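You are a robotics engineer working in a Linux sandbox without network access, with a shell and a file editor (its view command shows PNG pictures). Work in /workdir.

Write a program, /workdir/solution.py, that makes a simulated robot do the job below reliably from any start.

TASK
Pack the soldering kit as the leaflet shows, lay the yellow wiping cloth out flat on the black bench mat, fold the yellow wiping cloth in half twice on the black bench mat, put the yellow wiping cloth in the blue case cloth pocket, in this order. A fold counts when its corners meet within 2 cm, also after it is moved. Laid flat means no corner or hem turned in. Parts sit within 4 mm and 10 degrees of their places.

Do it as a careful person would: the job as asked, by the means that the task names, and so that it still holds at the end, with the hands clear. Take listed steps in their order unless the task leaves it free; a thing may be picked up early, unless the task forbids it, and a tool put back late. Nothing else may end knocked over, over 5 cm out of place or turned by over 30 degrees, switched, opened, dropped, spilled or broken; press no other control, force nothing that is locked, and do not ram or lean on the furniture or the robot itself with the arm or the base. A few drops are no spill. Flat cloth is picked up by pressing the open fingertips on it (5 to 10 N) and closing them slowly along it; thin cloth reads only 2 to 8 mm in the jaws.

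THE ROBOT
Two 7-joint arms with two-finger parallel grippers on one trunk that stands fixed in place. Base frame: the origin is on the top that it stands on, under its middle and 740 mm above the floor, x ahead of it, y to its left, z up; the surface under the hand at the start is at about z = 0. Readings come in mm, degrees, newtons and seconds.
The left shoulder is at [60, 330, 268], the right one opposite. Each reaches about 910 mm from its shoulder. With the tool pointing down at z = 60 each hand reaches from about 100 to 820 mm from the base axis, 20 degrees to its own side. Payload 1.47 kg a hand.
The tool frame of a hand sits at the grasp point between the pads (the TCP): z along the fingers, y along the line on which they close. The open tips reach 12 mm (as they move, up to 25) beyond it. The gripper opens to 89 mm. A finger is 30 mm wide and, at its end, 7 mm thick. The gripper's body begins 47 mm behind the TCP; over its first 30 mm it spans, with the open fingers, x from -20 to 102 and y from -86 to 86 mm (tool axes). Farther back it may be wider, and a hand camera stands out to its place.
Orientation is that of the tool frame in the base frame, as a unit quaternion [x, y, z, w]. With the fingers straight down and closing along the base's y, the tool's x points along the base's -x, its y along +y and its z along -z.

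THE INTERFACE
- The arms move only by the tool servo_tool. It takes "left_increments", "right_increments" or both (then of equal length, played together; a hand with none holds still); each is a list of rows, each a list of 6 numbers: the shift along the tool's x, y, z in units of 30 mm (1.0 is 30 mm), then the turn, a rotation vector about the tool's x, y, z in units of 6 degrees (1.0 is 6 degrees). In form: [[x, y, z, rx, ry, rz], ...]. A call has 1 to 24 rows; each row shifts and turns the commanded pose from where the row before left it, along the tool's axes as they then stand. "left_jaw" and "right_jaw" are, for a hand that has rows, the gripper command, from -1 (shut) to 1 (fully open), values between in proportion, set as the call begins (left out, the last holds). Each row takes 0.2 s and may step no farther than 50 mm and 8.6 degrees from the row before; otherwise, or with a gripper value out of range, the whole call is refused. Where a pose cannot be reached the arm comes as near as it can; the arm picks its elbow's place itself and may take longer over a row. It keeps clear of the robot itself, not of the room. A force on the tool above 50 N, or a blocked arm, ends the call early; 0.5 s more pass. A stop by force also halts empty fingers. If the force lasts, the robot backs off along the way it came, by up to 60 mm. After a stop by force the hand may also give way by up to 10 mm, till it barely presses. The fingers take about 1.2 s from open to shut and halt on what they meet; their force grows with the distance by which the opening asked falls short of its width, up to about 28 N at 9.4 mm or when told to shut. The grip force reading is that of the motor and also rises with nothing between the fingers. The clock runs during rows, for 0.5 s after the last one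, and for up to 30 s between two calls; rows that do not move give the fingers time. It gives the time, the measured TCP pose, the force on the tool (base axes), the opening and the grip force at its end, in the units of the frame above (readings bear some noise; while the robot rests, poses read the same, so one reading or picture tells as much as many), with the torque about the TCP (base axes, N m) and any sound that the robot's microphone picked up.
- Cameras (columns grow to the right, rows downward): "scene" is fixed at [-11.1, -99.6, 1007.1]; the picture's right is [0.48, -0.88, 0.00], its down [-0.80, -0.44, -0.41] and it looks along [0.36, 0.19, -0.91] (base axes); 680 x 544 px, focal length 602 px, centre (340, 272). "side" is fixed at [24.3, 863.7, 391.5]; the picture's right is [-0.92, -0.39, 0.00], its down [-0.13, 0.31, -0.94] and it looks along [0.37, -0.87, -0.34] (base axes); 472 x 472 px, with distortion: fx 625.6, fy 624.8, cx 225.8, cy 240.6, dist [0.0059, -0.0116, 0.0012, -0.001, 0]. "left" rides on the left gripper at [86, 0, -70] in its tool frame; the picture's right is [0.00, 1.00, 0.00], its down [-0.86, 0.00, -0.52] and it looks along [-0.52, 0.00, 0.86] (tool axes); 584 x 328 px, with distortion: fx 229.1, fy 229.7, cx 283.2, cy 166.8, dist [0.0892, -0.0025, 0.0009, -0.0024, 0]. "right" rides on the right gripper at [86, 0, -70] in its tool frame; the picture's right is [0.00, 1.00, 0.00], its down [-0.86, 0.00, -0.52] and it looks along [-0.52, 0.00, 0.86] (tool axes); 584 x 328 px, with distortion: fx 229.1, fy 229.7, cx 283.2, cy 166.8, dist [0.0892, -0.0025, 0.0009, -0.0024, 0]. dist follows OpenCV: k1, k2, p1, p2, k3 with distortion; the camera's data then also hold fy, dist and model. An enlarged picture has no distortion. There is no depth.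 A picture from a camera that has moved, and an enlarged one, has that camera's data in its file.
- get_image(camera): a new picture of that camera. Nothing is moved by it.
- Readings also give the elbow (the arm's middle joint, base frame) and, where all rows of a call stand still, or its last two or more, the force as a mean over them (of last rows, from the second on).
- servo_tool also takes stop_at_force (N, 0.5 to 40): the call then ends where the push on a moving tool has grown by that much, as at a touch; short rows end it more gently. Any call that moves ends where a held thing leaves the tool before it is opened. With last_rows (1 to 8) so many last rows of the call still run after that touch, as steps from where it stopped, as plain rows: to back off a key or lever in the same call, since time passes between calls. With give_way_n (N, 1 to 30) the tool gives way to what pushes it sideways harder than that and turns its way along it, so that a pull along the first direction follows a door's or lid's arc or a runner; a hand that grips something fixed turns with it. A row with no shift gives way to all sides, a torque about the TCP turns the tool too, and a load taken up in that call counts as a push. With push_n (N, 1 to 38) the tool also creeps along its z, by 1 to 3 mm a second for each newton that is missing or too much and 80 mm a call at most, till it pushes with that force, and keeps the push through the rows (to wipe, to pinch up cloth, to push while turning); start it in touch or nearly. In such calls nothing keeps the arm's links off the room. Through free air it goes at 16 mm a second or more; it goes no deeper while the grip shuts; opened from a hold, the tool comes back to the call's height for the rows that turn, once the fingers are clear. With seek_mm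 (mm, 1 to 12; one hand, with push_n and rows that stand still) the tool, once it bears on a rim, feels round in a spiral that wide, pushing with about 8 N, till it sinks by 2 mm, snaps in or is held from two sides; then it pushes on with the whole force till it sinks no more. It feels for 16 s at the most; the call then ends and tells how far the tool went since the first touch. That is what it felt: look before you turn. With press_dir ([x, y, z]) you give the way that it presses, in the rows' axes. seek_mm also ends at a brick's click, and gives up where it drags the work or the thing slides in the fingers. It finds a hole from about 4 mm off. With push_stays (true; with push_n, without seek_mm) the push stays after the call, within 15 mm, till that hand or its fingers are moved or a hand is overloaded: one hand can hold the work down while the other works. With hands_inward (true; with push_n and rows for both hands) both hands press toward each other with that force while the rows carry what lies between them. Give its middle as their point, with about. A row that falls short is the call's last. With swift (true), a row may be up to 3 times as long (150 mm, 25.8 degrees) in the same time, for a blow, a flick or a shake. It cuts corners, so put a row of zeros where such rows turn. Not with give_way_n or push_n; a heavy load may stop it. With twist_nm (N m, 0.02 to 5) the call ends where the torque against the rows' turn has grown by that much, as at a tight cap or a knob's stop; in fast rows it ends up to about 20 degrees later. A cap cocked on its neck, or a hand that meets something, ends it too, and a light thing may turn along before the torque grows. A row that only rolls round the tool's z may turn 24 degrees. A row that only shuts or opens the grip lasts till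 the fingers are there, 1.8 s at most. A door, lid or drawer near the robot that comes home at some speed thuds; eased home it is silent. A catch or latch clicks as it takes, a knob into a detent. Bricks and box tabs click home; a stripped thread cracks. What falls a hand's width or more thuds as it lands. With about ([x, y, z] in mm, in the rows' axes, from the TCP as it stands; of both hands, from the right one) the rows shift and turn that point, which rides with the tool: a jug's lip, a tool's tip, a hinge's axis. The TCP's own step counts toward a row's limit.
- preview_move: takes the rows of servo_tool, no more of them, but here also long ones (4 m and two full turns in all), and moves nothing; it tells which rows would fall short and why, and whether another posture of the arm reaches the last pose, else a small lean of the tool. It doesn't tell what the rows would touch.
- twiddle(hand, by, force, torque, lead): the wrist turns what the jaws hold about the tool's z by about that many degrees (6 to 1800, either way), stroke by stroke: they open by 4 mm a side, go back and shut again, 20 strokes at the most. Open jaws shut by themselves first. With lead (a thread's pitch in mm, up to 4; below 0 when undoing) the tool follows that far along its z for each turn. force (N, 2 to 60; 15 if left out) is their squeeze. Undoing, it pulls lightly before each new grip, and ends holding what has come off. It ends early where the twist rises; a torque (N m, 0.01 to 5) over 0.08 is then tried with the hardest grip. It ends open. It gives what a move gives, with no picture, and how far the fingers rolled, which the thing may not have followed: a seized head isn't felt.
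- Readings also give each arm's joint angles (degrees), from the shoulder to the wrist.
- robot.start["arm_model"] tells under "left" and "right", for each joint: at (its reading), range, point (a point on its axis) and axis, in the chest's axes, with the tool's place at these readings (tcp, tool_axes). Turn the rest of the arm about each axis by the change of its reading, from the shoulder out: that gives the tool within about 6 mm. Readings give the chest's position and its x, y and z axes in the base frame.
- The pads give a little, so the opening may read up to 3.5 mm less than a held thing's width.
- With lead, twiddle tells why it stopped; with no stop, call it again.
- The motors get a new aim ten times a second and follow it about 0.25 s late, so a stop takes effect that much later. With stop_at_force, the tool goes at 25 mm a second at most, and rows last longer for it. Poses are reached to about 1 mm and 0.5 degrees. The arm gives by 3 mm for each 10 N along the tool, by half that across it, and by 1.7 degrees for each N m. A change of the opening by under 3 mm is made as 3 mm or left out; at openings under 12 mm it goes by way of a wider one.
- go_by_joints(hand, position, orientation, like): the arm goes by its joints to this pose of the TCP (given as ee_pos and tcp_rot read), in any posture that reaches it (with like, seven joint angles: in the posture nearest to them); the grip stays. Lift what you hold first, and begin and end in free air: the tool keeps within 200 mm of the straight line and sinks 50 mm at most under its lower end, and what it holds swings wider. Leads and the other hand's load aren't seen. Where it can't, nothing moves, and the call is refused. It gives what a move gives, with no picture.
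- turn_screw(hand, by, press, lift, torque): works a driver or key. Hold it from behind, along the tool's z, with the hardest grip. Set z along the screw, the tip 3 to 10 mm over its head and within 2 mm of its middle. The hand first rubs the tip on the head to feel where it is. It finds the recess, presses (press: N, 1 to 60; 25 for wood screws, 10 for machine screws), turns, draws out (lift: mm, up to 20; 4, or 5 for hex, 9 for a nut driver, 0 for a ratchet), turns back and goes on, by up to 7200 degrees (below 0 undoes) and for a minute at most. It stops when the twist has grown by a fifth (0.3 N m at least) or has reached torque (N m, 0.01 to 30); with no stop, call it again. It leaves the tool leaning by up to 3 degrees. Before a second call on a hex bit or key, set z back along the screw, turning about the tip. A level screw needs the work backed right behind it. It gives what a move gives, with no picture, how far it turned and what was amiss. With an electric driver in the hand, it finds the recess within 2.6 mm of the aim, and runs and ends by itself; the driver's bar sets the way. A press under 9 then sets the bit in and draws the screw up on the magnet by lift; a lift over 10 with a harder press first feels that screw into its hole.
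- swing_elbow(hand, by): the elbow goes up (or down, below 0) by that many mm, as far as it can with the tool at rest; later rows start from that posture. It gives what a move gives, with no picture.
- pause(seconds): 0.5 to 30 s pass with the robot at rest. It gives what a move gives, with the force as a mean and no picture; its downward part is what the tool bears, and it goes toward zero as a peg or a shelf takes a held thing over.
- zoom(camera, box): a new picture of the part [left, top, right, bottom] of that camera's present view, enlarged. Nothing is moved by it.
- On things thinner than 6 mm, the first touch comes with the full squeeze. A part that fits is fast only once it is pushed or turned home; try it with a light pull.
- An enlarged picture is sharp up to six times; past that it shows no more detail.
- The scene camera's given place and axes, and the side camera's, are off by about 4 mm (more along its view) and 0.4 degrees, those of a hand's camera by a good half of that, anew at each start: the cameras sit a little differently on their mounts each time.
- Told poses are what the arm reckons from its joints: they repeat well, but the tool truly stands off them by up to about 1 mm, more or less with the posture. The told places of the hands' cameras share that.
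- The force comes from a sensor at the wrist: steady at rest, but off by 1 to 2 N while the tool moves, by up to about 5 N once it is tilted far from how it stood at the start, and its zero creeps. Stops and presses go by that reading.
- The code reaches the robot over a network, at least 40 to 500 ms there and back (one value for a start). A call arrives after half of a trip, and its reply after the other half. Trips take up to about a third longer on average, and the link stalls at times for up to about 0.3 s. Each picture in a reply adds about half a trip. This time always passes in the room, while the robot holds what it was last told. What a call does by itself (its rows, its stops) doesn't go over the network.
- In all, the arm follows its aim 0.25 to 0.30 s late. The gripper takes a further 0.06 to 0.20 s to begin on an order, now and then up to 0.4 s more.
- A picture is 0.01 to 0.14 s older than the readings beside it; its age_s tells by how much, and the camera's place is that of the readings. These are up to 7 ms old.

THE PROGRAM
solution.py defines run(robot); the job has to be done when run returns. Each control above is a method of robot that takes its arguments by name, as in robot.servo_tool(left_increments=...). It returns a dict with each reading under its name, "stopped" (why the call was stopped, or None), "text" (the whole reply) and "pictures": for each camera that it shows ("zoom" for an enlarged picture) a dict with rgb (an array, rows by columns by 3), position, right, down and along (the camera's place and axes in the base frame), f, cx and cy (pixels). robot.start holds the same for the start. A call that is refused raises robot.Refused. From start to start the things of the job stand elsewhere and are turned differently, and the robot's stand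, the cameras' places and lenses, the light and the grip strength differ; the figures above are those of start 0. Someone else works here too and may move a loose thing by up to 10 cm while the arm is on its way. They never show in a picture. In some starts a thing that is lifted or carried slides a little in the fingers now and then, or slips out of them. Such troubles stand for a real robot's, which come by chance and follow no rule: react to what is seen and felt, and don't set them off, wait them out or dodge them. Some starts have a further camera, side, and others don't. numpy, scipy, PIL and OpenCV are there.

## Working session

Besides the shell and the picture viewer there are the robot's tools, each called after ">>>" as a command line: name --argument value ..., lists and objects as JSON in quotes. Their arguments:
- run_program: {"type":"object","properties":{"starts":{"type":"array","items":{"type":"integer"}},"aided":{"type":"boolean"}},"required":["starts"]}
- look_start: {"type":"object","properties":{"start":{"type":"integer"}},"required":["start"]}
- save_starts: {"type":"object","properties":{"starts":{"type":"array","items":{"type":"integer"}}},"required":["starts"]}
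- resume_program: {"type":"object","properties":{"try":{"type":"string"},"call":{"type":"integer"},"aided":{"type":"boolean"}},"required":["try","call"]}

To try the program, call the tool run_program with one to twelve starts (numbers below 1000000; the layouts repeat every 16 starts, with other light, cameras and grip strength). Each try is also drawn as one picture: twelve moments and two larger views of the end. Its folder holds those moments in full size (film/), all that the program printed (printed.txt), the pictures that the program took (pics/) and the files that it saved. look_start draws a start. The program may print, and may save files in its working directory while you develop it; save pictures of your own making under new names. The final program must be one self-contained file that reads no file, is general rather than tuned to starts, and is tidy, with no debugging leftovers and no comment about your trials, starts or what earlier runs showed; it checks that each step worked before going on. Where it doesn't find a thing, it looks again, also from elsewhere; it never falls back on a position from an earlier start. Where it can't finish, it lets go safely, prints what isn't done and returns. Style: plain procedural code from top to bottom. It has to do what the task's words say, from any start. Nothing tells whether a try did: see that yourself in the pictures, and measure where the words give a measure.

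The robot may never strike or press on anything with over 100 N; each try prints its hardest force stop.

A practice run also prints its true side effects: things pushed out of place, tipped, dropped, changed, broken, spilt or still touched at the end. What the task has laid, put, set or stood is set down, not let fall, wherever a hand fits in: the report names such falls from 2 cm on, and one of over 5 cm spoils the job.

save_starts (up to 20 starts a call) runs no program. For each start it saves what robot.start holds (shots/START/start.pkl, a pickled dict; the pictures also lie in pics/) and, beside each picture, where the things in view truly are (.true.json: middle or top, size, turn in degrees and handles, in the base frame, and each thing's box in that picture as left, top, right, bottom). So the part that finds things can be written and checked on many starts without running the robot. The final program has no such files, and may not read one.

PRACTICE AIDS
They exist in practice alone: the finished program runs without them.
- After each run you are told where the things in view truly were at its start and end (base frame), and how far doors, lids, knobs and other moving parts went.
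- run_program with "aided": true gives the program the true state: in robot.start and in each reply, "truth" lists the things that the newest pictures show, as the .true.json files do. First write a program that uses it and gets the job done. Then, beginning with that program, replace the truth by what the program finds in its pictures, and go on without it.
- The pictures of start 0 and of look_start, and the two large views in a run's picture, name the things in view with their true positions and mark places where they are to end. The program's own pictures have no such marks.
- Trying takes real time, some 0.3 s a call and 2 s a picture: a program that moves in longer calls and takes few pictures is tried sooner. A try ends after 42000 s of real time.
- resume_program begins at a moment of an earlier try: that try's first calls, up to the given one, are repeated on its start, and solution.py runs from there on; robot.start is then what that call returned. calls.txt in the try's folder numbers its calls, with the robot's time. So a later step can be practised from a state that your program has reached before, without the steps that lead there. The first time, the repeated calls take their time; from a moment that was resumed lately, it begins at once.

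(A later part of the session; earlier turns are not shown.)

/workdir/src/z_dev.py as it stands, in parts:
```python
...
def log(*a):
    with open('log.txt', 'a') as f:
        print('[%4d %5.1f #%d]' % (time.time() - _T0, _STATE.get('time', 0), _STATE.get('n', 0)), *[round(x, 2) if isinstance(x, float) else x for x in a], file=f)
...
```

>>> run_program --starts '[0,12,15,16,28,31,32,44,47,48,60,63]' --aided true

```text
start 0: the program ran to its end; ended at 342 s after 149 calls; force stops 1, the hardest at 50 N; side effects: none; picture: runs/033_start0/film.png
truly, at the start (base frame, mm): orange gas can middle [416.0, -84.0, 55.0], turned -84.0 degrees; heat gel bottle middle [418.0, 152.0, 40.0], turned -45.0 degrees; red fitting brush middle [262.0, 80.0, 13.0], turned -93.0 degrees; blue fitting brush middle [235.0, 25.0, 13.0], turned -85.0 degrees; small flux tin middle [388.0, 42.0, 18.0], turned 101.0 degrees; green solder reel middle [335.0, 143.0, 23.0], turned 116.0 degrees; red tape spool middle [408.0, -26.0, 14.0], turned -177.0 degrees; brown abrasive block middle [288.0, -53.0, 15.0], turned -81.0 degrees; small olive box middle [221.0, 145.0, 16.0], turned 37.0 degrees; yellow wiping cloth middle [309.0, -221.0, 6.0], its own corners [[175.0, -148.0, 3.0], [168.0, -327.0, 1.0], [441.0, -354.0, 1.0], [446.0, -119.0, 4.0]], 64% lying open; black bench mat top [322.0, 0.0, 2.0], turned 90.0 degrees; blue case cloth pocket top [431.0, 330.0, 4.0], turned 90.0 degrees; soldering kit leaflet middle [595.0, -10.0, 133.0], turned -90.0 degrees; yellow pipe tail middle [363.0, -386.0, 49.0], turned 90.0 degrees; blue pipe tail middle [311.0, -386.0, 49.0], turned 90.0 degrees; blue soldering case middle [345.0, 330.0, 19.0], turned -90.0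 degrees
truly, at the end (base frame, mm): orange gas can middle [239.0, 496.0, 53.0], turned -89.0 degrees; heat gel bottle middle [268.0, 558.0, 38.0], turned -45.0 degrees; red fitting brush middle [447.0, 544.0, 11.0], turned -96.0 degrees; blue fitting brush middle [486.0, 464.0, 11.0], turned 104.0 degrees; small flux tin middle [342.0, 549.0, 16.0], turned 101.0 degrees; green solder reel middle [300.0, 500.0, 21.0], turned 111.0 degrees; red tape spool middle [424.0, 519.0, 12.0], turned -177.0 degrees; brown abrasive block middle [399.0, 576.0, 16.0], turned -21.0 degrees; small olive box middle [374.0, 493.0, 14.0], turned 37.0 degrees; yellow wiping cloth middle [423.0, 334.0, 13.0], its own corners [[501.0, 237.0, 5.0], [447.0, 315.0, 5.0], [476.0, 255.0, 5.0], [480.0, 250.0, 7.0]], 27% lying open; black bench mat top [322.0, 0.0, 2.0], turned 90.0 degrees; blue case cloth pocket top [431.0, 330.0, 4.0], turned 90.0 degrees; manifold leaflet middle [509.0, -670.0, 133.0], turned -90.0 degrees; new cartridge middle [205.0, 665.0, 30.0], turned 90.0 degrees; blue pipe tail middle [311.0, -386.0, 49.0], turned 90.0 degrees; yellow pipe tail middle [363.0, -386.0, 49.0], turned 90.0 degrees

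start 12: the program ran to its end; ended at 314 s after 145 calls; force stops 1, the hardest at 50 N; side effects: none; picture: runs/033_start12/film.png
truly, at the start (base frame, mm): orange gas can middle [455.0, -57.0, 55.0], turned 147.0 degrees; heat gel bottle middle [426.0, 22.0, 40.0], turned 18.0 degrees; red fitting brush middle [281.0, 63.0, 13.0], turned -71.0 degrees; blue fitting brush middle [280.0, 0.0, 13.0], turned -90.0 degrees; small flux tin middle [353.0, -80.0, 18.0], turned 10.0 degrees; green solder reel middle [382.0, 130.0, 23.0], turned -97.0 degrees; red tape spool middle [153.0, -70.0, 14.0], turned 13.0 degrees; brown abrasive block middle [244.0, -71.0, 15.0], turned 41.0 degrees; small olive box middle [214.0, 135.0, 16.0], turned -163.0 degrees; yellow wiping cloth middle [309.0, -221.0, 6.0], its own corners [[175.0, -148.0, 3.0], [168.0, -327.0, 1.0], [441.0, -354.0, 1.0], [446.0, -119.0, 4.0]], 64% lying open; black bench mat top [322.0, 0.0, 2.0], turned 90.0 degrees; blue case cloth pocket top [431.0, 330.0, 4.0], turned 90.0 degrees; yellow pipe tail middle [363.0, -386.0, 49.0], turned 90.0 degrees; blue pipe tail middle [311.0, -386.0, 49.0], turned 90.0 degrees; soldering kit leaflet middle [595.0, -10.0, 133.0], turned -90.0 degrees; red pipe tail middle [259.0, -386.0, 49.0], turned 90.0 degrees
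truly, at the end (base frame, mm): orange gas can middle [234.0, 498.0, 53.0], turned 148.0 degrees; heat gel bottle middle [259.0, 583.0, 38.0], turned 10.0 degrees; red fitting brush middle [451.0, 560.0, 11.0], turned -64.0 degrees; blue fitting brush middle [473.0, 499.0, 26.0], turned -81.0 degrees; small flux tin middle [339.0, 560.0, 16.0], turned 10.0 degrees; green solder reel middle [273.0, 530.0, 23.0], turned -134.0 degrees; red tape spool middle [388.0, 561.0, 20.0], turned 46.0 degrees; brown abrasive block middle [435.0, 494.0, 13.0], turned 61.0 degrees; small olive box middle [366.0, 501.0, 14.0], turned -162.0 degrees; yellow wiping cloth middle [421.0, 340.0, 12.0], its own corners [[484.0, 249.0, 5.0], [467.0, 258.0, 5.0], [483.0, 335.0, 5.0], [469.0, 252.0, 17.0]], 25% lying open; black bench mat top [322.0, 0.0, 2.0], turned 90.0 degrees; blue case cloth pocket top [431.0, 330.0, 4.0], turned 90.0 degrees; manifold leaflet middle [509.0, -670.0, 133.0], turned -90.0 degrees; push-fit stop end middle [194.0, -553.0, 15.0], turned 90.0 degrees; blue pipe tail middle [311.0, -386.0, 49.0], turned 90.0 degrees; yellow pipe tail middle [363.0, -386.0, 49.0], turned 90.0 degrees

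start 15: the program ran to its end; ended at 317 s after 144 calls; force stops 0; side effects: none; picture: runs/033_start15/film.png
truly, at the start (base frame, mm): orange gas can middle [439.0, -145.0, 55.0], turned 21.0 degrees; heat gel bottle middle [458.0, 14.0, 40.0], turned 153.0 degrees; red fitting brush middle [272.0, -26.0, 13.0], turned -97.0 degrees; blue fitting brush middle [237.0, -79.0, 13.0], turned -85.0 degrees; small flux tin middle [353.0, -159.0, 18.0], turned -89.0 degrees; green solder reel middle [388.0, -37.0, 23.0], turned -59.0 degrees; red tape spool middle [203.0, 37.0, 14.0], turned -10.0 degrees; brown abrasive block middle [301.0, 50.0, 15.0], turned -175.0 degrees; small olive box middle [260.0, -192.0, 16.0], turned -12.0 degrees; yellow wiping cloth middle [309.0, -321.0, 6.0], its own corners [[175.0, -248.0, 3.0], [168.0, -427.0, 1.0], [441.0, -454.0, 1.0], [446.0, -219.0, 4.0]], 64% lying open; black bench mat top [323.0, -100.0, 2.0], turned 90.0 degrees; blue case cloth pocket top [431.0, 230.0, 4.0], turned 90.0 degrees; yellow pipe tail middle [363.0, -486.0, 49.0], turned 90.0 degrees; soldering kit leaflet middle [595.0, -110.0, 133.0], turned -90.0 degrees; blue pipe tail middle [311.0, -486.0, 49.0], turned 90.0 degrees; blue soldering case middle [345.0, 230.0, 19.0], turned -90.0 degrees
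truly, at the end (base frame, mm): orange gas can middle [234.0, 408.0, 53.0], turned 18.0 degrees; heat gel bottle middle [269.0, 458.0, 38.0], turned 159.0 degrees; red fitting brush middle [517.0, 424.0, 11.0], turned -90.0 degrees; blue fitting brush middle [467.0, 397.0, 25.0], turned -85.0 degrees; small flux tin middle [329.0, 462.0, 16.0], turned -93.0 degrees; green solder reel middle [304.0, 400.0, 21.0], turned -60.0 degrees; red tape spool middle [436.0, 380.0, 12.0], turned -13.0 degrees; brown abrasive block middle [394.0, 467.0, 13.0], turned -171.0 degrees; small olive box middle [366.0, 392.0, 14.0], turned -11.0 degrees; yellow wiping cloth middle [422.0, 245.0, 12.0], its own corners [[491.0, 159.0, 6.0], [479.0, 181.0, 5.0], [450.0, 166.0, 5.0], [489.0, 173.0, 5.0]], 26% lying open; black bench mat top [323.0, -100.0, 2.0], turned 90.0 degrees; blue case cloth pocket top [431.0, 230.0, 4.0], turned 90.0 degrees; blue pipe tail middle [311.0, -486.0, 49.0], turned 90.0 degrees; yellow pipe tail middle [363.0, -486.0, 49.0], turned 90.0 degrees; red pipe tail middle [259.0, -486.0, 49.0], turned 90.0 degrees; pressure reducer leaflet middle [476.0, 721.0, 133.0], turned -88.0 degrees

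start 16: the program ran to its end; ended at 347 s after 145 calls; force stops 1, the hardest at 50 N; side effects: none; picture: runs/033_start16/film.png
truly, at the start (base frame, mm): orange gas can middle [416.0, -84.0, 55.0], turned -84.0 degrees; heat gel bottle middle [418.0, 152.0, 40.0], turned -45.0 degrees; red fitting brush middle [262.0, 80.0, 13.0], turned -93.0 degrees; blue fitting brush middle [235.0, 25.0, 13.0], turned -85.0 degrees; small flux tin middle [388.0, 42.0, 18.0], turned 101.0 degrees; green solder reel middle [335.0, 143.0, 23.0], turned 116.0 degrees; red tape spool middle [408.0, -26.0, 14.0], turned -177.0 degrees; brown abrasive block middle [288.0, -53.0, 15.0], turned -81.0 degrees; small olive box middle [221.0, 145.0, 16.0], turned 37.0 degrees; yellow wiping cloth middle [309.0, -221.0, 6.0], its own corners [[175.0, -148.0, 3.0], [168.0, -327.0, 1.0], [441.0, -354.0, 1.0], [446.0, -119.0, 4.0]], 64% lying open; black bench mat top [322.0, 0.0, 2.0], turned 90.0 degrees; blue case cloth pocket top [431.0, 330.0, 4.0], turned 90.0 degrees; yellow pipe tail middle [363.0, -386.0, 49.0], turned 90.0 degrees; blue pipe tail middle [311.0, -386.0, 49.0], turned 90.0 degrees; soldering kit leaflet middle [595.0, -10.0, 133.0], turned -90.0 degrees; red pipe tail middle [259.0, -386.0, 49.0], turned 90.0 degrees
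truly, at the end (base frame, mm): orange gas can middle [240.0, 502.0, 53.0], turned -88.0 degrees; heat gel bottle middle [271.0, 558.0, 38.0], turned -45.0 degrees; red fitting brush middle [448.0, 589.0, 11.0], turned 75.0 degrees; blue fitting brush middle [470.0, 479.0, 25.0], turned -169.0 degrees; small flux tin middle [336.0, 559.0, 16.0], turned 102.0 degrees; green solder reel middle [307.0, 494.0, 21.0], turned 108.0 degrees; red tape spool middle [432.0, 487.0, 12.0], turned 178.0 degrees; brown abrasive block middle [386.0, 558.0, 13.0], turned -57.0 degrees; small olive box middle [367.0, 500.0, 14.0], turned 37.0 degrees; yellow wiping cloth middle [423.0, 338.0, 15.0], its own corners [[479.0, 249.0, 5.0], [469.0, 271.0, 5.0], [475.0, 328.0, 5.0], [485.0, 256.0, 20.0]], 26% lying open; black bench mat top [322.0, 0.0, 2.0], turned 90.0 degrees; blue case cloth pocket top [431.0, 339.0, 4.0], turned 91.0 degrees; manifold leaflet middle [509.0, -670.0, 133.0], turned -90.0 degrees; blue pipe tail middle [311.0, -386.0, 49.0], turned 90.0 degrees; yellow pipe tail middle [363.0, -386.0, 49.0], turned 90.0 degrees; push-fit stop end middle [182.0, -606.0, 15.0], turned 90.0 degrees

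start 28: the program ran to its end; ended at 289 s after 133 calls; force stops 1, the hardest at 50 N; side effects: none; picture: runs/033_start28/film.png
truly, at the start (base frame, mm): orange gas can middle [455.0, -57.0, 55.0], turned 147.0 degrees; heat gel bottle middle [426.0, 22.0, 40.0], turned 18.0 degrees; red fitting brush middle [281.0, 63.0, 13.0], turned -71.0 degrees; blue fitting brush middle [280.0, 0.0, 13.0], turned -90.0 degrees; small flux tin middle [353.0, -80.0, 18.0], turned 10.0 degrees; green solder reel middle [382.0, 130.0, 23.0], turned -97.0 degrees; red tape spool middle [153.0, -70.0, 14.0], turned 13.0 degrees; brown abrasive block middle [244.0, -71.0, 15.0], turned 41.0 degrees; small olive box middle [214.0, 135.0, 16.0], turned -163.0 degrees; yellow wiping cloth middle [309.0, -221.0, 6.0], its own corners [[175.0, -148.0, 3.0], [168.0, -327.0, 1.0], [441.0, -354.0, 1.0], [446.0, -119.0, 4.0]], 64% lying open; black bench mat top [322.0, 0.0, 2.0], turned 90.0 degrees; blue case cloth pocket top [431.0, 330.0, 4.0], turned 90.0 degrees; blue soldering case middle [345.0, 330.0, 19.0], turned -90.0 degrees; yellow pipe tail middle [363.0, -386.0, 49.0], turned 90.0 degrees; soldering kit leaflet middle [595.0, -10.0, 133.0], turned -90.0 degrees; blue pipe tail middle [311.0, -386.0, 49.0], turned 90.0 degrees
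truly, at the end (base frame, mm): orange gas can middle [212.0, 501.0, 53.0], turned 140.0 degrees; heat gel bottle middle [256.0, 713.0, 17.0], turned -65.0 degrees; red fitting brush middle [459.0, 565.0, 11.0], turned -69.0 degrees; blue fitting brush middle [476.0, 496.0, 26.0], turned -93.0 degrees; small flux tin middle [312.0, 575.0, 16.0], turned 73.0 degrees; green solder reel middle [269.0, 539.0, 23.0], turned -118.0 degrees; red tape spool middle [398.0, 572.0, 12.0], turned 28.0 degrees; brown abrasive block middle [435.0, 502.0, 13.0], turned 44.0 degrees; small olive box middle [368.0, 499.0, 14.0], turned -165.0 degrees; yellow wiping cloth middle [419.0, 336.0, 17.0], its own corners [[468.0, 232.0, 6.0], [475.0, 376.0, 5.0], [391.0, 299.0, 6.0], [450.0, 291.0, 5.0]], 27% lying open; black bench mat top [322.0, 0.0, 2.0], turned 90.0 degrees; blue case cloth pocket top [431.0, 337.0, 4.0], turned 91.0 degrees; manifold leaflet middle [509.0, -670.0, 133.0], turned -90.0 degrees; new cartridge middle [205.0, 665.0, 30.0], turned 90.0 degrees; push-fit stop end middle [194.0, -553.0, 15.0], turned 90.0 degrees; blue pipe tail middle [311.0, -386.0, 49.0], turned 90.0 degrees

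start 31: the program ran to its end; ended at 369 s after 157 calls; force stops 0; side effects: none; picture: runs/033_start31/film.png
truly, at the start (base frame, mm): orange gas can middle [439.0, -145.0, 55.0], turned 21.0 degrees; heat gel bottle middle [458.0, 14.0, 40.0], turned 153.0 degrees; red fitting brush middle [272.0, -26.0, 13.0], turned -97.0 degrees; blue fitting brush middle [237.0, -79.0, 13.0], turned -85.0 degrees; small flux tin middle [353.0, -159.0, 18.0], turned -89.0 degrees; green solder reel middle [388.0, -37.0, 23.0], turned -59.0 degrees; red tape spool middle [203.0, 37.0, 14.0], turned -10.0 degrees; brown abrasive block middle [301.0, 50.0, 15.0], turned -175.0 degrees; small olive box middle [260.0, -192.0, 16.0], turned -12.0 degrees; yellow wiping cloth middle [309.0, -321.0, 6.0], its own corners [[175.0, -248.0, 3.0], [168.0, -427.0, 1.0], [441.0, -454.0, 1.0], [446.0, -219.0, 4.0]], 64% lying open; black bench mat top [323.0, -100.0, 2.0], turned 90.0 degrees; blue case cloth pocket top [431.0, 230.0, 4.0], turned 90.0 degrees; yellow pipe tail middle [363.0, -486.0, 49.0], turned 90.0 degrees; blue pipe tail middle [311.0, -486.0, 49.0], turned 90.0 degrees; red pipe tail middle [259.0, -486.0, 49.0], turned 90.0 degrees; white pipe liner middle [363.0, -534.0, 17.0], turned 90.0 degrees
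truly, at the end (base frame, mm): orange gas can middle [469.0, -69.0, 22.0], turned -30.0 degrees; heat gel bottle middle [268.0, 458.0, 38.0], turned 161.0 degrees; red fitting brush middle [456.0, 469.0, 25.0], turned -90.0 degrees; blue fitting brush middle [463.0, 405.0, 24.0], turned -66.0 degrees; small flux tin middle [333.0, 458.0, 16.0], turned -91.0 degrees; green solder reel middle [294.0, 408.0, 21.0], turned -71.0 degrees; red tape spool middle [430.0, 399.0, 12.0], turned -16.0 degrees; brown abrasive block middle [403.0, 459.0, 13.0], turned -171.0 degrees; small olive box middle [366.0, 398.0, 14.0], turned -11.0 degrees; yellow wiping cloth middle [426.0, 239.0, 12.0], its own corners [[501.0, 160.0, 5.0], [495.0, 179.0, 5.0], [494.0, 184.0, 5.0], [492.0, 161.0, 21.0]], 24% lying open; black bench mat top [323.0, -100.0, 2.0], turned 90.0 degrees; blue case cloth pocket top [431.0, 230.0, 4.0], turned 90.0 degrees; blue pipe tail middle [311.0, -486.0, 49.0], turned 90.0 degrees; yellow pipe tail middle [363.0, -486.0, 49.0], turned 90.0 degrees; red pipe tail middle [259.0, -486.0, 49.0], turned 90.0 degrees; pressure reducer leaflet middle [461.0, 736.0, 133.0], turned -91.0 degrees

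start 32: the program ran to its end; ended at 333 s after 147 calls; force stops 1, the hardest at 50 N; side effects: none; picture: runs/033_start32/film.png
truly, at the start (base frame, mm): orange gas can middle [416.0, -84.0, 55.0], turned -84.0 degrees; heat gel bottle middle [418.0, 152.0, 40.0], turned -45.0 degrees; red fitting brush middle [262.0, 80.0, 13.0], turned -93.0 degrees; blue fitting brush middle [235.0, 25.0, 13.0], turned -85.0 degrees; small flux tin middle [388.0, 42.0, 18.0], turned 101.0 degrees; green solder reel middle [335.0, 143.0, 23.0], turned 116.0 degrees; red tape spool middle [408.0, -26.0, 14.0], turned -177.0 degrees; brown abrasive block middle [288.0, -53.0, 15.0], turned -81.0 degrees; small olive box middle [221.0, 145.0, 16.0], turned 37.0 degrees; yellow wiping cloth middle [309.0, -221.0, 6.0], its own corners [[175.0, -148.0, 3.0], [168.0, -327.0, 1.0], [441.0, -354.0, 1.0], [446.0, -119.0, 4.0]], 64% lying open; black bench mat top [322.0, 0.0, 2.0], turned 90.0 degrees; blue case cloth pocket top [431.0, 330.0, 4.0], turned 90.0 degrees; soldering kit leaflet middle [595.0, -10.0, 133.0], turned -90.0 degrees; yellow pipe tail middle [363.0, -386.0, 49.0], turned 90.0 degrees; blue pipe tail middle [311.0, -386.0, 49.0], turned 90.0 degrees; red pipe tail middle [259.0, -386.0, 49.0], turned 90.0 degrees
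truly, at the end (base frame, mm): orange gas can middle [226.0, 490.0, 53.0], turned -77.0 degrees; heat gel bottle middle [266.0, 558.0, 38.0], turned -44.0 degrees; red fitting brush middle [455.0, 587.0, 11.0], turned 94.0 degrees; blue fitting brush middle [464.0, 505.0, 24.0], turned -74.0 degrees; small flux tin middle [335.0, 563.0, 16.0], turned 101.0 degrees; green solder reel middle [297.0, 501.0, 21.0], turned 112.0 degrees; red tape spool middle [430.0, 501.0, 12.0], turned -179.0 degrees; brown abrasive block middle [390.0, 555.0, 13.0], turned -60.0 degrees; small olive box middle [367.0, 500.0, 14.0], turned 37.0 degrees; yellow wiping cloth middle [426.0, 324.0, 13.0], its own corners [[498.0, 357.0, 5.0], [480.0, 401.0, 15.0], [471.0, 414.0, 14.0], [499.0, 390.0, 5.0]], 26% lying open; black bench mat top [322.0, 0.0, 2.0], turned 90.0 degrees; blue case cloth pocket top [431.0, 330.0, 4.0], turned 90.0 degrees; manifold leaflet middle [509.0, -670.0, 133.0], turned -90.0 degrees; new cartridge middle [205.0, 665.0, 30.0], turned 90.0 degrees; blue pipe tail middle [311.0, -386.0, 49.0], turned 90.0 degrees; yellow pipe tail middle [363.0, -386.0, 49.0], turned 90.0 degrees

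start 44: the program ran to its end; ended at 384 s after 173 calls; force stops 2, the hardest at 50 N; side effects: none; picture: runs/033_start44/film.png
truly, at the start (base frame, mm): orange gas can middle [455.0, -57.0, 55.0], turned 147.0 degrees; heat gel bottle middle [426.0, 22.0, 40.0], turned 18.0 degrees; red fitting brush middle [281.0, 63.0, 13.0], turned -71.0 degrees; blue fitting brush middle [280.0, 0.0, 13.0], turned -90.0 degrees; small flux tin middle [353.0, -80.0, 18.0], turned 10.0 degrees; green solder reel middle [382.0, 130.0, 23.0], turned -97.0 degrees; red tape spool middle [153.0, -70.0, 14.0], turned 13.0 degrees; brown abrasive block middle [244.0, -71.0, 15.0], turned 41.0 degrees; small olive box middle [214.0, 135.0, 16.0], turned -163.0 degrees; yellow wiping cloth middle [309.0, -221.0, 6.0], its own corners [[175.0, -148.0, 3.0], [168.0, -327.0, 1.0], [441.0, -354.0, 1.0], [446.0, -119.0, 4.0]], 64% lying open; black bench mat top [322.0, 0.0, 2.0], turned 90.0 degrees; blue case cloth pocket top [431.0, 330.0, 4.0], turned 90.0 degrees; soldering kit leaflet middle [595.0, -10.0, 133.0], turned -90.0 degrees; yellow pipe tail middle [363.0, -386.0, 49.0], turned 90.0 degrees; blue pipe tail middle [311.0, -386.0, 49.0], turned 90.0 degrees; red pipe tail middle [259.0, -386.0, 49.0], turned 90.0 degrees
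truly, at the end (base frame, mm): orange gas can middle [232.0, 499.0, 53.0], turned 149.0 degrees; heat gel bottle middle [270.0, 559.0, 38.0], turned 24.0 degrees; red fitting brush middle [475.0, 543.0, 11.0], turned 48.0 degrees; blue fitting brush middle [481.0, 453.0, 11.0], turned 88.0 degrees; small flux tin middle [340.0, 556.0, 16.0], turned 10.0 degrees; green solder reel middle [308.0, 498.0, 21.0], turned -95.0 degrees; red tape spool middle [491.0, 571.0, 12.0], turned 179.0 degrees; brown abrasive block middle [434.0, 508.0, 13.0], turned 46.0 degrees; small olive box middle [367.0, 502.0, 14.0], turned -163.0 degrees; yellow wiping cloth middle [418.0, 346.0, 21.0], its own corners [[407.0, 337.0, 5.0], [398.0, 385.0, 5.0], [479.0, 402.0, 8.0], [432.0, 392.0, 6.0]], 24% lying open; black bench mat top [322.0, 0.0, 2.0], turned 90.0 degrees; blue case cloth pocket top [431.0, 330.0, 4.0], turned 90.0 degrees; manifold leaflet middle [509.0, -670.0, 133.0], turned -90.0 degrees; new cartridge middle [205.0, 665.0, 30.0], turned 90.0 degrees; blue pipe tail middle [311.0, -386.0, 49.0], turned 90.0 degrees; yellow pipe tail middle [363.0, -386.0, 49.0], turned 90.0 degrees

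start 47: the program ran to its end; ended at 311 s after 155 calls; force stops 1, the hardest at 50 N; side effects: none; picture: runs/033_start47/film.png
truly, at the start (base frame, mm): orange gas can middle [439.0, -145.0, 55.0], turned 21.0 degrees; heat gel bottle middle [458.0, 14.0, 40.0], turned 153.0 degrees; red fitting brush middle [272.0, -26.0, 13.0], turned -97.0 degrees; blue fitting brush middle [237.0, -79.0, 13.0], turned -85.0 degrees; small flux tin middle [353.0, -159.0, 18.0], turned -89.0 degrees; green solder reel middle [388.0, -37.0, 23.0], turned -59.0 degrees; red tape spool middle [203.0, 37.0, 14.0], turned -10.0 degrees; brown abrasive block middle [301.0, 50.0, 15.0], turned -175.0 degrees; small olive box middle [260.0, -192.0, 16.0], turned -12.0 degrees; yellow wiping cloth middle [309.0, -321.0, 6.0], its own corners [[175.0, -248.0, 3.0], [167.0, -427.0, 1.0], [441.0, -454.0, 1.0], [446.0, -220.0, 4.0]], 64% lying open; black bench mat top [322.0, -100.0, 2.0], turned 90.0 degrees; blue case cloth pocket top [431.0, 230.0, 4.0], turned 90.0 degrees; yellow pipe tail middle [363.0, -486.0, 49.0], turned 90.0 degrees; blue pipe tail middle [311.0, -486.0, 49.0], turned 90.0 degrees; soldering kit leaflet middle [595.0, -110.0, 133.0], turned -90.0 degrees; red pipe tail middle [259.0, -486.0, 49.0], turned 90.0 degrees
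truly, at the end (base frame, mm): orange gas can middle [472.0, -47.0, 22.0], turned -27.0 degrees; heat gel bottle middle [266.0, 460.0, 38.0], turned 160.0 degrees; red fitting brush middle [460.0, 508.0, 11.0], turned 80.0 degrees; blue fitting brush middle [473.0, 453.0, 11.0], turned 103.0 degrees; small flux tin middle [336.0, 461.0, 16.0], turned -98.0 degrees; green solder reel middle [304.0, 401.0, 21.0], turned -61.0 degrees; red tape spool middle [500.0, 361.0, 12.0], turned -8.0 degrees; brown abrasive block middle [405.0, 465.0, 13.0], turned -169.0 degrees; small olive box middle [365.0, 402.0, 14.0], turned -14.0 degrees; yellow wiping cloth middle [415.0, 223.0, 17.0], its own corners [[469.0, 276.0, 5.0], [504.0, 263.0, 5.0], [426.0, 324.0, 21.0], [414.0, 302.0, 5.0]], 25% lying open; black bench mat top [322.0, -100.0, 2.0], turned 90.0 degrees; blue case cloth pocket top [431.0, 230.0, 4.0], turned 90.0 degrees; blue pipe tail middle [311.0, -486.0, 49.0], turned 90.0 degrees; yellow pipe tail middle [363.0, -486.0, 49.0], turned 90.0 degrees; red pipe tail middle [259.0, -486.0, 49.0], turned 90.0 degrees; pressure reducer leaflet middle [463.0, 736.0, 133.0], turned -91.0 degrees

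start 48: the program ran to its end; ended at 320 s after 149 calls; force stops 0; side effects: none; picture: runs/033_start48/film.png
truly, at the start (base frame, mm): orange gas can middle [416.0, -84.0, 55.0], turned -84.0 degrees; heat gel bottle middle [418.0, 152.0, 40.0], turned -45.0 degrees; red fitting brush middle [262.0, 80.0, 13.0], turned -93.0 degrees; blue fitting brush middle [235.0, 25.0, 13.0], turned -85.0 degrees; small flux tin middle [388.0, 42.0, 18.0], turned 101.0 degrees; green solder reel middle [335.0, 143.0, 23.0], turned 116.0 degrees; red tape spool middle [408.0, -26.0, 14.0], turned -177.0 degrees; brown abrasive block middle [288.0, -53.0, 15.0], turned -81.0 degrees; small olive box middle [221.0, 145.0, 16.0], turned 37.0 degrees; yellow wiping cloth middle [309.0, -221.0, 6.0], its own corners [[175.0, -148.0, 3.0], [168.0, -327.0, 1.0], [441.0, -354.0, 1.0], [446.0, -119.0, 4.0]], 64% lying open; black bench mat top [322.0, 0.0, 2.0], turned 90.0 degrees; blue case cloth pocket top [431.0, 330.0, 4.0], turned 90.0 degrees; soldering kit leaflet middle [595.0, -10.0, 133.0], turned -90.0 degrees; yellow pipe tail middle [363.0, -386.0, 49.0], turned 90.0 degrees; blue pipe tail middle [311.0, -386.0, 49.0], turned 90.0 degrees; blue soldering case middle [345.0, 330.0, 19.0], turned -90.0 degrees
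truly, at the end (base frame, mm): orange gas can middle [239.0, 501.0, 53.0], turned -93.0 degrees; heat gel bottle middle [266.0, 552.0, 38.0], turned -44.0 degrees; red fitting brush middle [448.0, 591.0, 11.0], turned 74.0 degrees; blue fitting brush middle [470.0, 522.0, 11.0], turned 93.0 degrees; small flux tin middle [336.0, 550.0, 16.0], turned 101.0 degrees; green solder reel middle [300.0, 502.0, 21.0], turned 108.0 degrees; red tape spool middle [430.0, 484.0, 12.0], turned 178.0 degrees; brown abrasive block middle [386.0, 559.0, 13.0], turned -50.0 degrees; small olive box middle [366.0, 499.0, 14.0], turned 34.0 degrees; yellow wiping cloth middle [419.0, 316.0, 13.0], its own corners [[477.0, 348.0, 5.0], [466.0, 420.0, 6.0], [470.0, 411.0, 12.0], [439.0, 352.0, 5.0]], 26% lying open; black bench mat top [322.0, 0.0, 2.0], turned 90.0 degrees; blue case cloth pocket top [431.0, 329.0, 4.0], turned 90.0 degrees; manifold leaflet middle [509.0, -670.0, 133.0], turned -90.0 degrees; push-fit stop end middle [194.0, -553.0, 15.0], turned 90.0 degrees; blue pipe tail middle [311.0, -386.0, 49.0], turned 90.0 degrees; yellow pipe tail middle [363.0, -386.0, 49.0], turned 90.0 degrees

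start 60: the program ran to its end; ended at 281 s after 131 calls; force stops 1, the hardest at 50 N; side effects: none; picture: runs/033_start60/film.png
truly, at the start (base frame, mm): orange gas can middle [455.0, -57.0, 55.0], turned 147.0 degrees; heat gel bottle middle [426.0, 22.0, 40.0], turned 18.0 degrees; red fitting brush middle [281.0, 63.0, 13.0], turned -71.0 degrees; blue fitting brush middle [280.0, 0.0, 13.0], turned -90.0 degrees; small flux tin middle [353.0, -80.0, 18.0], turned 10.0 degrees; green solder reel middle [382.0, 130.0, 23.0], turned -97.0 degrees; red tape spool middle [153.0, -70.0, 14.0], turned 13.0 degrees; brown abrasive block middle [244.0, -71.0, 15.0], turned 41.0 degrees; small olive box middle [214.0, 135.0, 16.0], turned -163.0 degrees; yellow wiping cloth middle [309.0, -221.0, 6.0], its own corners [[175.0, -148.0, 3.0], [168.0, -327.0, 1.0], [441.0, -354.0, 1.0], [446.0, -119.0, 4.0]], 64% lying open; black bench mat top [322.0, 0.0, 2.0], turned 90.0 degrees; blue case cloth pocket top [431.0, 330.0, 4.0], turned 90.0 degrees; soldering kit leaflet middle [595.0, -10.0, 133.0], turned -90.0 degrees; blue soldering case middle [345.0, 330.0, 19.0], turned -90.0 degrees; yellow pipe tail middle [363.0, -386.0, 49.0], turned 90.0 degrees; blue pipe tail middle [311.0, -386.0, 49.0], turned 90.0 degrees
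truly, at the end (base frame, mm): orange gas can middle [240.0, 505.0, 53.0], turned 153.0 degrees; heat gel bottle middle [268.0, 558.0, 38.0], turned 22.0 degrees; red fitting brush middle [458.0, 567.0, 11.0], turned -72.0 degrees; blue fitting brush middle [390.0, 361.0, 32.0], turned -74.0 degrees; small flux tin middle [339.0, 548.0, 16.0], turned 6.0 degrees; green solder reel middle [289.0, 503.0, 21.0], turned -71.0 degrees; red tape spool middle [412.0, 581.0, 20.0], turned -79.0 degrees; brown abrasive block middle [421.0, 502.0, 13.0], turned 78.0 degrees; small olive box middle [371.0, 494.0, 14.0], turned -174.0 degrees; yellow wiping cloth middle [415.0, 290.0, 20.0], its own corners [[438.0, 318.0, 5.0], [464.0, 242.0, 12.0], [374.0, 337.0, 19.0], [491.0, 349.0, 5.0]], 23% lying open; black bench mat top [322.0, 0.0, 2.0], turned 90.0 degrees; blue case cloth pocket top [434.0, 327.0, 4.0], turned 88.0 degrees; manifold leaflet middle [509.0, -670.0, 133.0], turned -90.0 degrees; new cartridge middle [205.0, 665.0, 30.0], turned 90.0 degrees; blue pipe tail middle [311.0, -386.0, 49.0], turned 90.0 degrees; push-fit stop end middle [194.0, -553.0, 15.0], turned 90.0 degrees

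start 63: the program ran to its end; ended at 327 s after 152 calls; force stops 0; side effects: none; picture: runs/033_start63/film.png
truly, at the start (base frame, mm): orange gas can middle [439.0, -145.0, 55.0], turned 21.0 degrees; heat gel bottle middle [458.0, 14.0, 40.0], turned 153.0 degrees; red fitting brush middle [272.0, -26.0, 13.0], turned -97.0 degrees; blue fitting brush middle [237.0, -79.0, 13.0], turned -85.0 degrees; small flux tin middle [353.0, -159.0, 18.0], turned -89.0 degrees; green solder reel middle [388.0, -37.0, 23.0], turned -59.0 degrees; red tape spool middle [203.0, 37.0, 14.0], turned -10.0 degrees; brown abrasive block middle [301.0, 50.0, 15.0], turned -175.0 degrees; small olive box middle [260.0, -192.0, 16.0], turned -12.0 degrees; yellow wiping cloth middle [309.0, -321.0, 6.0], its own corners [[175.0, -248.0, 3.0], [168.0, -427.0, 1.0], [441.0, -454.0, 1.0], [446.0, -219.0, 4.0]], 64% lying open; black bench mat top [323.0, -100.0, 2.0], turned 90.0 degrees; blue case cloth pocket top [431.0, 230.0, 4.0], turned 90.0 degrees; yellow pipe tail middle [363.0, -486.0, 49.0], turned 90.0 degrees; blue pipe tail middle [311.0, -486.0, 49.0], turned 90.0 degrees; white pipe liner middle [363.0, -534.0, 17.0], turned 90.0 degrees; red pipe tail middle [259.0, -486.0, 49.0], turned 90.0 degrees
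truly, at the end (base frame, mm): orange gas can middle [223.0, 409.0, 53.0], turned 8.0 degrees; heat gel bottle middle [265.0, 457.0, 38.0], turned 160.0 degrees; red fitting brush middle [466.0, 510.0, 11.0], turned 83.0 degrees; blue fitting brush middle [463.0, 443.0, 23.0], turned -26.0 degrees; small flux tin middle [340.0, 454.0, 16.0], turned -91.0 degrees; green solder reel middle [494.0, 430.0, 21.0], turned -51.0 degrees; red tape spool middle [439.0, 406.0, 12.0], turned -7.0 degrees; brown abrasive block middle [410.0, 448.0, 13.0], turned 177.0 degrees; small olive box middle [368.0, 400.0, 14.0], turned -14.0 degrees; yellow wiping cloth middle [411.0, 218.0, 16.0], its own corners [[467.0, 266.0, 5.0], [434.0, 321.0, 12.0], [490.0, 180.0, 5.0], [410.0, 259.0, 6.0]], 25% lying open; black bench mat top [323.0, -100.0, 2.0], turned 90.0 degrees; blue case cloth pocket top [431.0, 232.0, 4.0], turned 90.0 degrees; blue pipe tail middle [311.0, -486.0, 49.0], turned 90.0 degrees; yellow pipe tail middle [363.0, -486.0, 49.0], turned 90.0 degrees; red pipe tail middle [259.0, -486.0, 49.0], turned 90.0 degrees; white pipe liner middle [311.0, -534.0, 17.0], turned 90.0 degrees
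```

```bash
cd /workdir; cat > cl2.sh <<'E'
#!/bin/sh
r=$1; shift
for s in "$@"; do echo "== $s"; grep -v -e calibrate -e rewinding -e '] start' -e dragged -e '  fold2' -e '  carry' ${X:+-e "$X"} runs/${r}_start$s/log.txt | sed -e "s/array//g; s/  */ /g; s/[{}']//g; s/^\[[^#]*//; s/, /,/g; s/ extra 0//; s/False 0 //; s/\(pinched[^]]*\]\).*/\1/; s/\.0 / /g" | cut -c1-${W:-170}; done
E
chmod +x cl2.sh; ./cl2.sh 033 0 12 15 16 28 31
```

```text
== 0
#71] pinched 36 [(2.4,27.8),(2.4,28.3)]
#74] held 431 [[186,168,7],[177,-144,3],[429,-168,7],[431,168,9]] top 22 open 0.92 d [245,253,312,336,414,402]
#82] LAID W 36 flip 0 drop 9 [[186,168,7],[177,-144,3],[438,-166,3],[445,167,4]] top 17 open 0.96 d [259,261,312,333,418,410]
#91] pinched 33 False 2 [(1.9,22.5),(0.0,18.7)]
#98] FAILED [[204,187,5],[181,-145,3],[439,-160,5],[440,175,3]] top 20 open 0.94 d [236,258,332,335,419,411]
#107] pinched 40 False 1 [(2.4,22.2),(2.4,27.6)]
#109] hanging [[439,160,3],[446,-160,27],[442,-158,8],[446,172,37]] top 149 open 0.13 d [36,19,320,331,318,332]
#118] FOLD1 W 33 extra 7 [[439,164,3],[409,-166,3],[439,-157,3],[404,175,3]] top 17 open 0.53 d [36,31,331,333,321,341]
#125] pinched 38 [(9.6,27.9)]
#127] held 139 [[439,164,3],[398,116,28],[427,109,29],[405,176,5]] top 46 open 0.26 d [36,29,67,74,62,64]
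#132] FOLD2 W 38 push 0 [[439,164,3],[413,174,18],[440,173,16],[408,176,4]] top 36 open 0.27 d [33,27,31,34,15,15]
#139] pinched 48 [(8.8,25.3)]
#142] hanging 8.8 [[503,232,16],[452,263,23],[470,266,13],[474,244,7]] top 188 open 0.08 d [32,20,60,23,47,33]
#149] CARRIED W 48 flip 1 [[501,237,5],[447,315,5],[476,255,5],[480,250,7]] top 44 open 0.27 d [24,66,94,6,30,72]
== 12
#83] pinched 36 [(2.5,23.6),(2.5,23.8)]
#94] LAID W 36 flip 1 drop 11 [[466,152,6],[471,-154,3],[205,-166,16],[204,166,17]] top 29 open 0.98 d [262,266,306,332,411,416]
#103] pinched 37 False 1 [(2.5,23.5),(2.8,10.8)]
#105] hanging [[433,171,17],[455,-152,14],[428,-166,22],[411,159,25]] top 151 open 0.12 d [26,31,323,325,337,314]
#114] FOLD1 W 37 [[425,177,6],[429,-153,4],[425,-166,3],[421,162,3]] top 16 open 0.52 d [15,13,330,328,343,315]
#121] pinched 42 [(10.5,23.6)]
#123] held 142 [[425,179,5],[415,168,30],[415,109,17],[421,166,3]] top 45 open 0.26 d [13,60,29,59,71,27]
#128] FOLD2 W 42 push 0 [[424,180,4],[424,175,8],[422,169,22],[421,168,3]] top 27 open 0.26 d [12,15,6,19,21,9]
#135] pinched 56 [(4.8,15.1)]
#138] hanging 4.8 [[485,245,15],[477,261,16],[480,272,36],[470,231,12]] top 173 open 0.07 d [20,23,17,48,34,31]
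#145] CARRIED W 56 flip 1 [[484,249,5],[467,258,5],[483,335,5],[469,252,17]] top 36 open 0.25 d [19,78,19,85,86,13]
== 15
#78] pinched 36 [(2.4,27.9),(2.4,27.6)]
#81] held 432 [[184,69,4],[182,-252,3],[434,-268,26],[434,64,27]] top 41 open 0.95 d [251,253,321,332,420,404]
#89] LAID W 36 flip 0 drop 26 [[184,69,4],[182,-252,3],[456,-268,3],[450,67,5]] top 16 open 0.99 d [266,274,321,335,433,416]
#98] pinched 41 False 1 [(2.4,12.3),(2.4,20.1)]
#100] hanging [[428,71,15],[441,-253,11],[444,-268,15],[443,66,17]] top 149 open 0.11 d [15,15,324,334,339,319]
#109] FOLD1 W 41 [[424,77,3],[427,-255,3],[428,-267,3],[424,69,7]] top 17 open 0.51 d [8,12,332,336,344,324]
#118] pinched 46 False 1 [(3.5,27.5)]
#120] held 41 [[424,77,3],[416,22,22],[415,16,21],[425,68,7]] top 39 open 0.24 d [9,6,58,54,64,49]
#125] FOLD2 W 46 push 0 [[424,77,3],[424,70,22],[423,95,15],[427,67,4]] top 34 open 0.27 d [10,25,20,30,21,18]
#134] pinched 64 False 1 [(8.3,27.9)]
#137] hanging 8 [[491,144,20],[478,163,37],[468,159,5],[488,153,37]] top 179 open 0.07 d [19,33,28,38,31,14]
#144] CARRIED W 64 flip 1 [[491,159,6],[479,181,5],[450,166,5],[489,173,5]] top 42 open 0.26 d [14,32,25,39,41,12]
== 16
#83] pinched 39 [(2.3,28.1),(2.3,27.8)]
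#93] LAID W 39 flip 1 drop 7 [[464,140,3],[469,-149,3],[205,-167,17],[201,166,17]] top 29 open 0.97 d [264,264,289,333,401,413]
#102] pinched 37 False 1 [(2.0,10.6),(2.3,18.9)]
#104] hanging [[445,173,34],[449,-143,11],[434,-170,22],[433,166,10]] top 149 open 0.13 d [27,32,316,336,343,309]
#114] FOLD1 W 37 [[411,185,3],[430,-145,5],[426,-172,3],[419,164,3]] top 27 open 0.51 d [22,27,330,336,357,309]
#121] pinched 46 [(3.2,28.0)]
#123] held 148 [[412,184,6],[421,171,28],[401,119,11],[419,164,3]] top 47 open 0.25 d [21,58,27,49,66,26]
#128] FOLD2 W 46 push 1 [[412,185,6],[423,174,21],[412,188,29],[419,164,3]] top 34 open 0.26 d [22,19,21,36,23,20]
#135] pinched 48 [(3.2,28.0)]
#138] hanging 3.2 [[477,249,5],[468,259,18],[469,272,17],[486,240,14]] top 183 open 0.07 d [15,13,18,36,27,26]
#145] CARRIED W 48 flip 1 [[479,249,5],[469,271,5],[475,328,5],[485,256,20]] top 45 open 0.26 d [17,57,24,74,79,26]
== 28
#71] pinched 39 [(2.4,28.2),(2.4,28.1)]
#74] held 431 [[180,172,5],[178,-148,3],[431,-166,16],[431,168,16]] top 29 open 0.94 d [251,253,320,334,421,405]
#82] LAID W 39 flip 0 drop 16 [[180,172,5],[178,-148,3],[447,-165,3],[446,169,4]] top 15 open 0.99 d [266,269,320,334,429,415]
#91] pinched 41 False 1 [(2.4,21.7),(2.4,27.8)]
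#93] hanging [[437,181,35],[441,-147,23],[445,-156,3],[447,170,25]] top 148 open 0.12 d [17,22,328,326,338,317]
#102] FOLD1 W 41 [[408,182,3],[412,-152,3],[440,-160,3],[416,175,3]] top 25 open 0.55 d [10,29,334,335,343,327]
#109] pinched 38 [(2.4,27.9)]
#111] held 148 [[408,182,3],[427,26,9],[423,119,34],[416,175,4]] top 43 open 0.3 d [10,96,157,63,71,149]
#116] FOLD2 W 38 push 1 [[408,182,3],[424,49,9],[405,196,32],[416,175,3]] top 34 open 0.29 d [10,149,134,37,32,126]
#123] pinched 56 [(3.1,27.9)]
#126] hanging 3.1 [[459,232,5],[490,260,119],[400,283,6],[450,258,5]] top 190 open 0.1 d [27,146,121,55,77,120]
#133] CARRIED W 56 flip 1 [[468,232,6],[475,376,5],[391,299,6],[450,291,5]] top 51 open 0.27 d [61,113,144,59,102,88]
== 31
#78] pinched 39 [(2.4,22.6),(2.4,22.9)]
#89] LAID W 39 flip 1 drop 15 [[462,51,4],[463,-243,3],[203,-264,16],[198,72,15]] top 32 open 0.91 d [265,261,294,336,407,411]
#98] pinched 33 False 2 [(0.0,15.3),(2.4,18.1)]
#105] FAILED [[457,55,4],[454,-248,3],[217,-266,17],[202,70,14]] top 30 open 0.9 d [255,238,303,336,401,405]
#114] pinched 40 False 2 [(2.4,17.1),(2.9,17.4)]
#116] hanging [[440,70,13],[450,-256,29],[430,-269,36],[428,63,20]] top 163 open 0.12 d [15,24,326,332,339,319]
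#125] FOLD1 W 33 extra 7 [[427,74,4],[412,-260,4],[412,-264,3],[425,63,3]] top 21 open 0.5 d [11,4,334,327,338,323]
#132] pinched 42 [(3.1,22.7)]
#134] held 39 [[427,75,4],[404,10,15],[401,8,11],[425,63,3]] top 47 open 0.25 d [12,5,69,60,72,58]
#140] FOLD2 W 42 push 1 [[426,76,5],[427,82,16],[419,74,23],[425,63,3]] top 24 open 0.26 d [13,13,12,23,19,23]
#147] pinched 64 [(9.6,20.3)]
#150] hanging 9.6 [[499,144,27],[489,172,16],[483,171,29],[488,133,32]] top 172 open 0.09 d [16,14,31,38,31,42]
#157] CARRIED W 64 flip 1 [[501,160,5],[495,179,5],[494,184,5],[492,161,21]] top 34 open 0.24 d [18,5,19,28,25,24]
```

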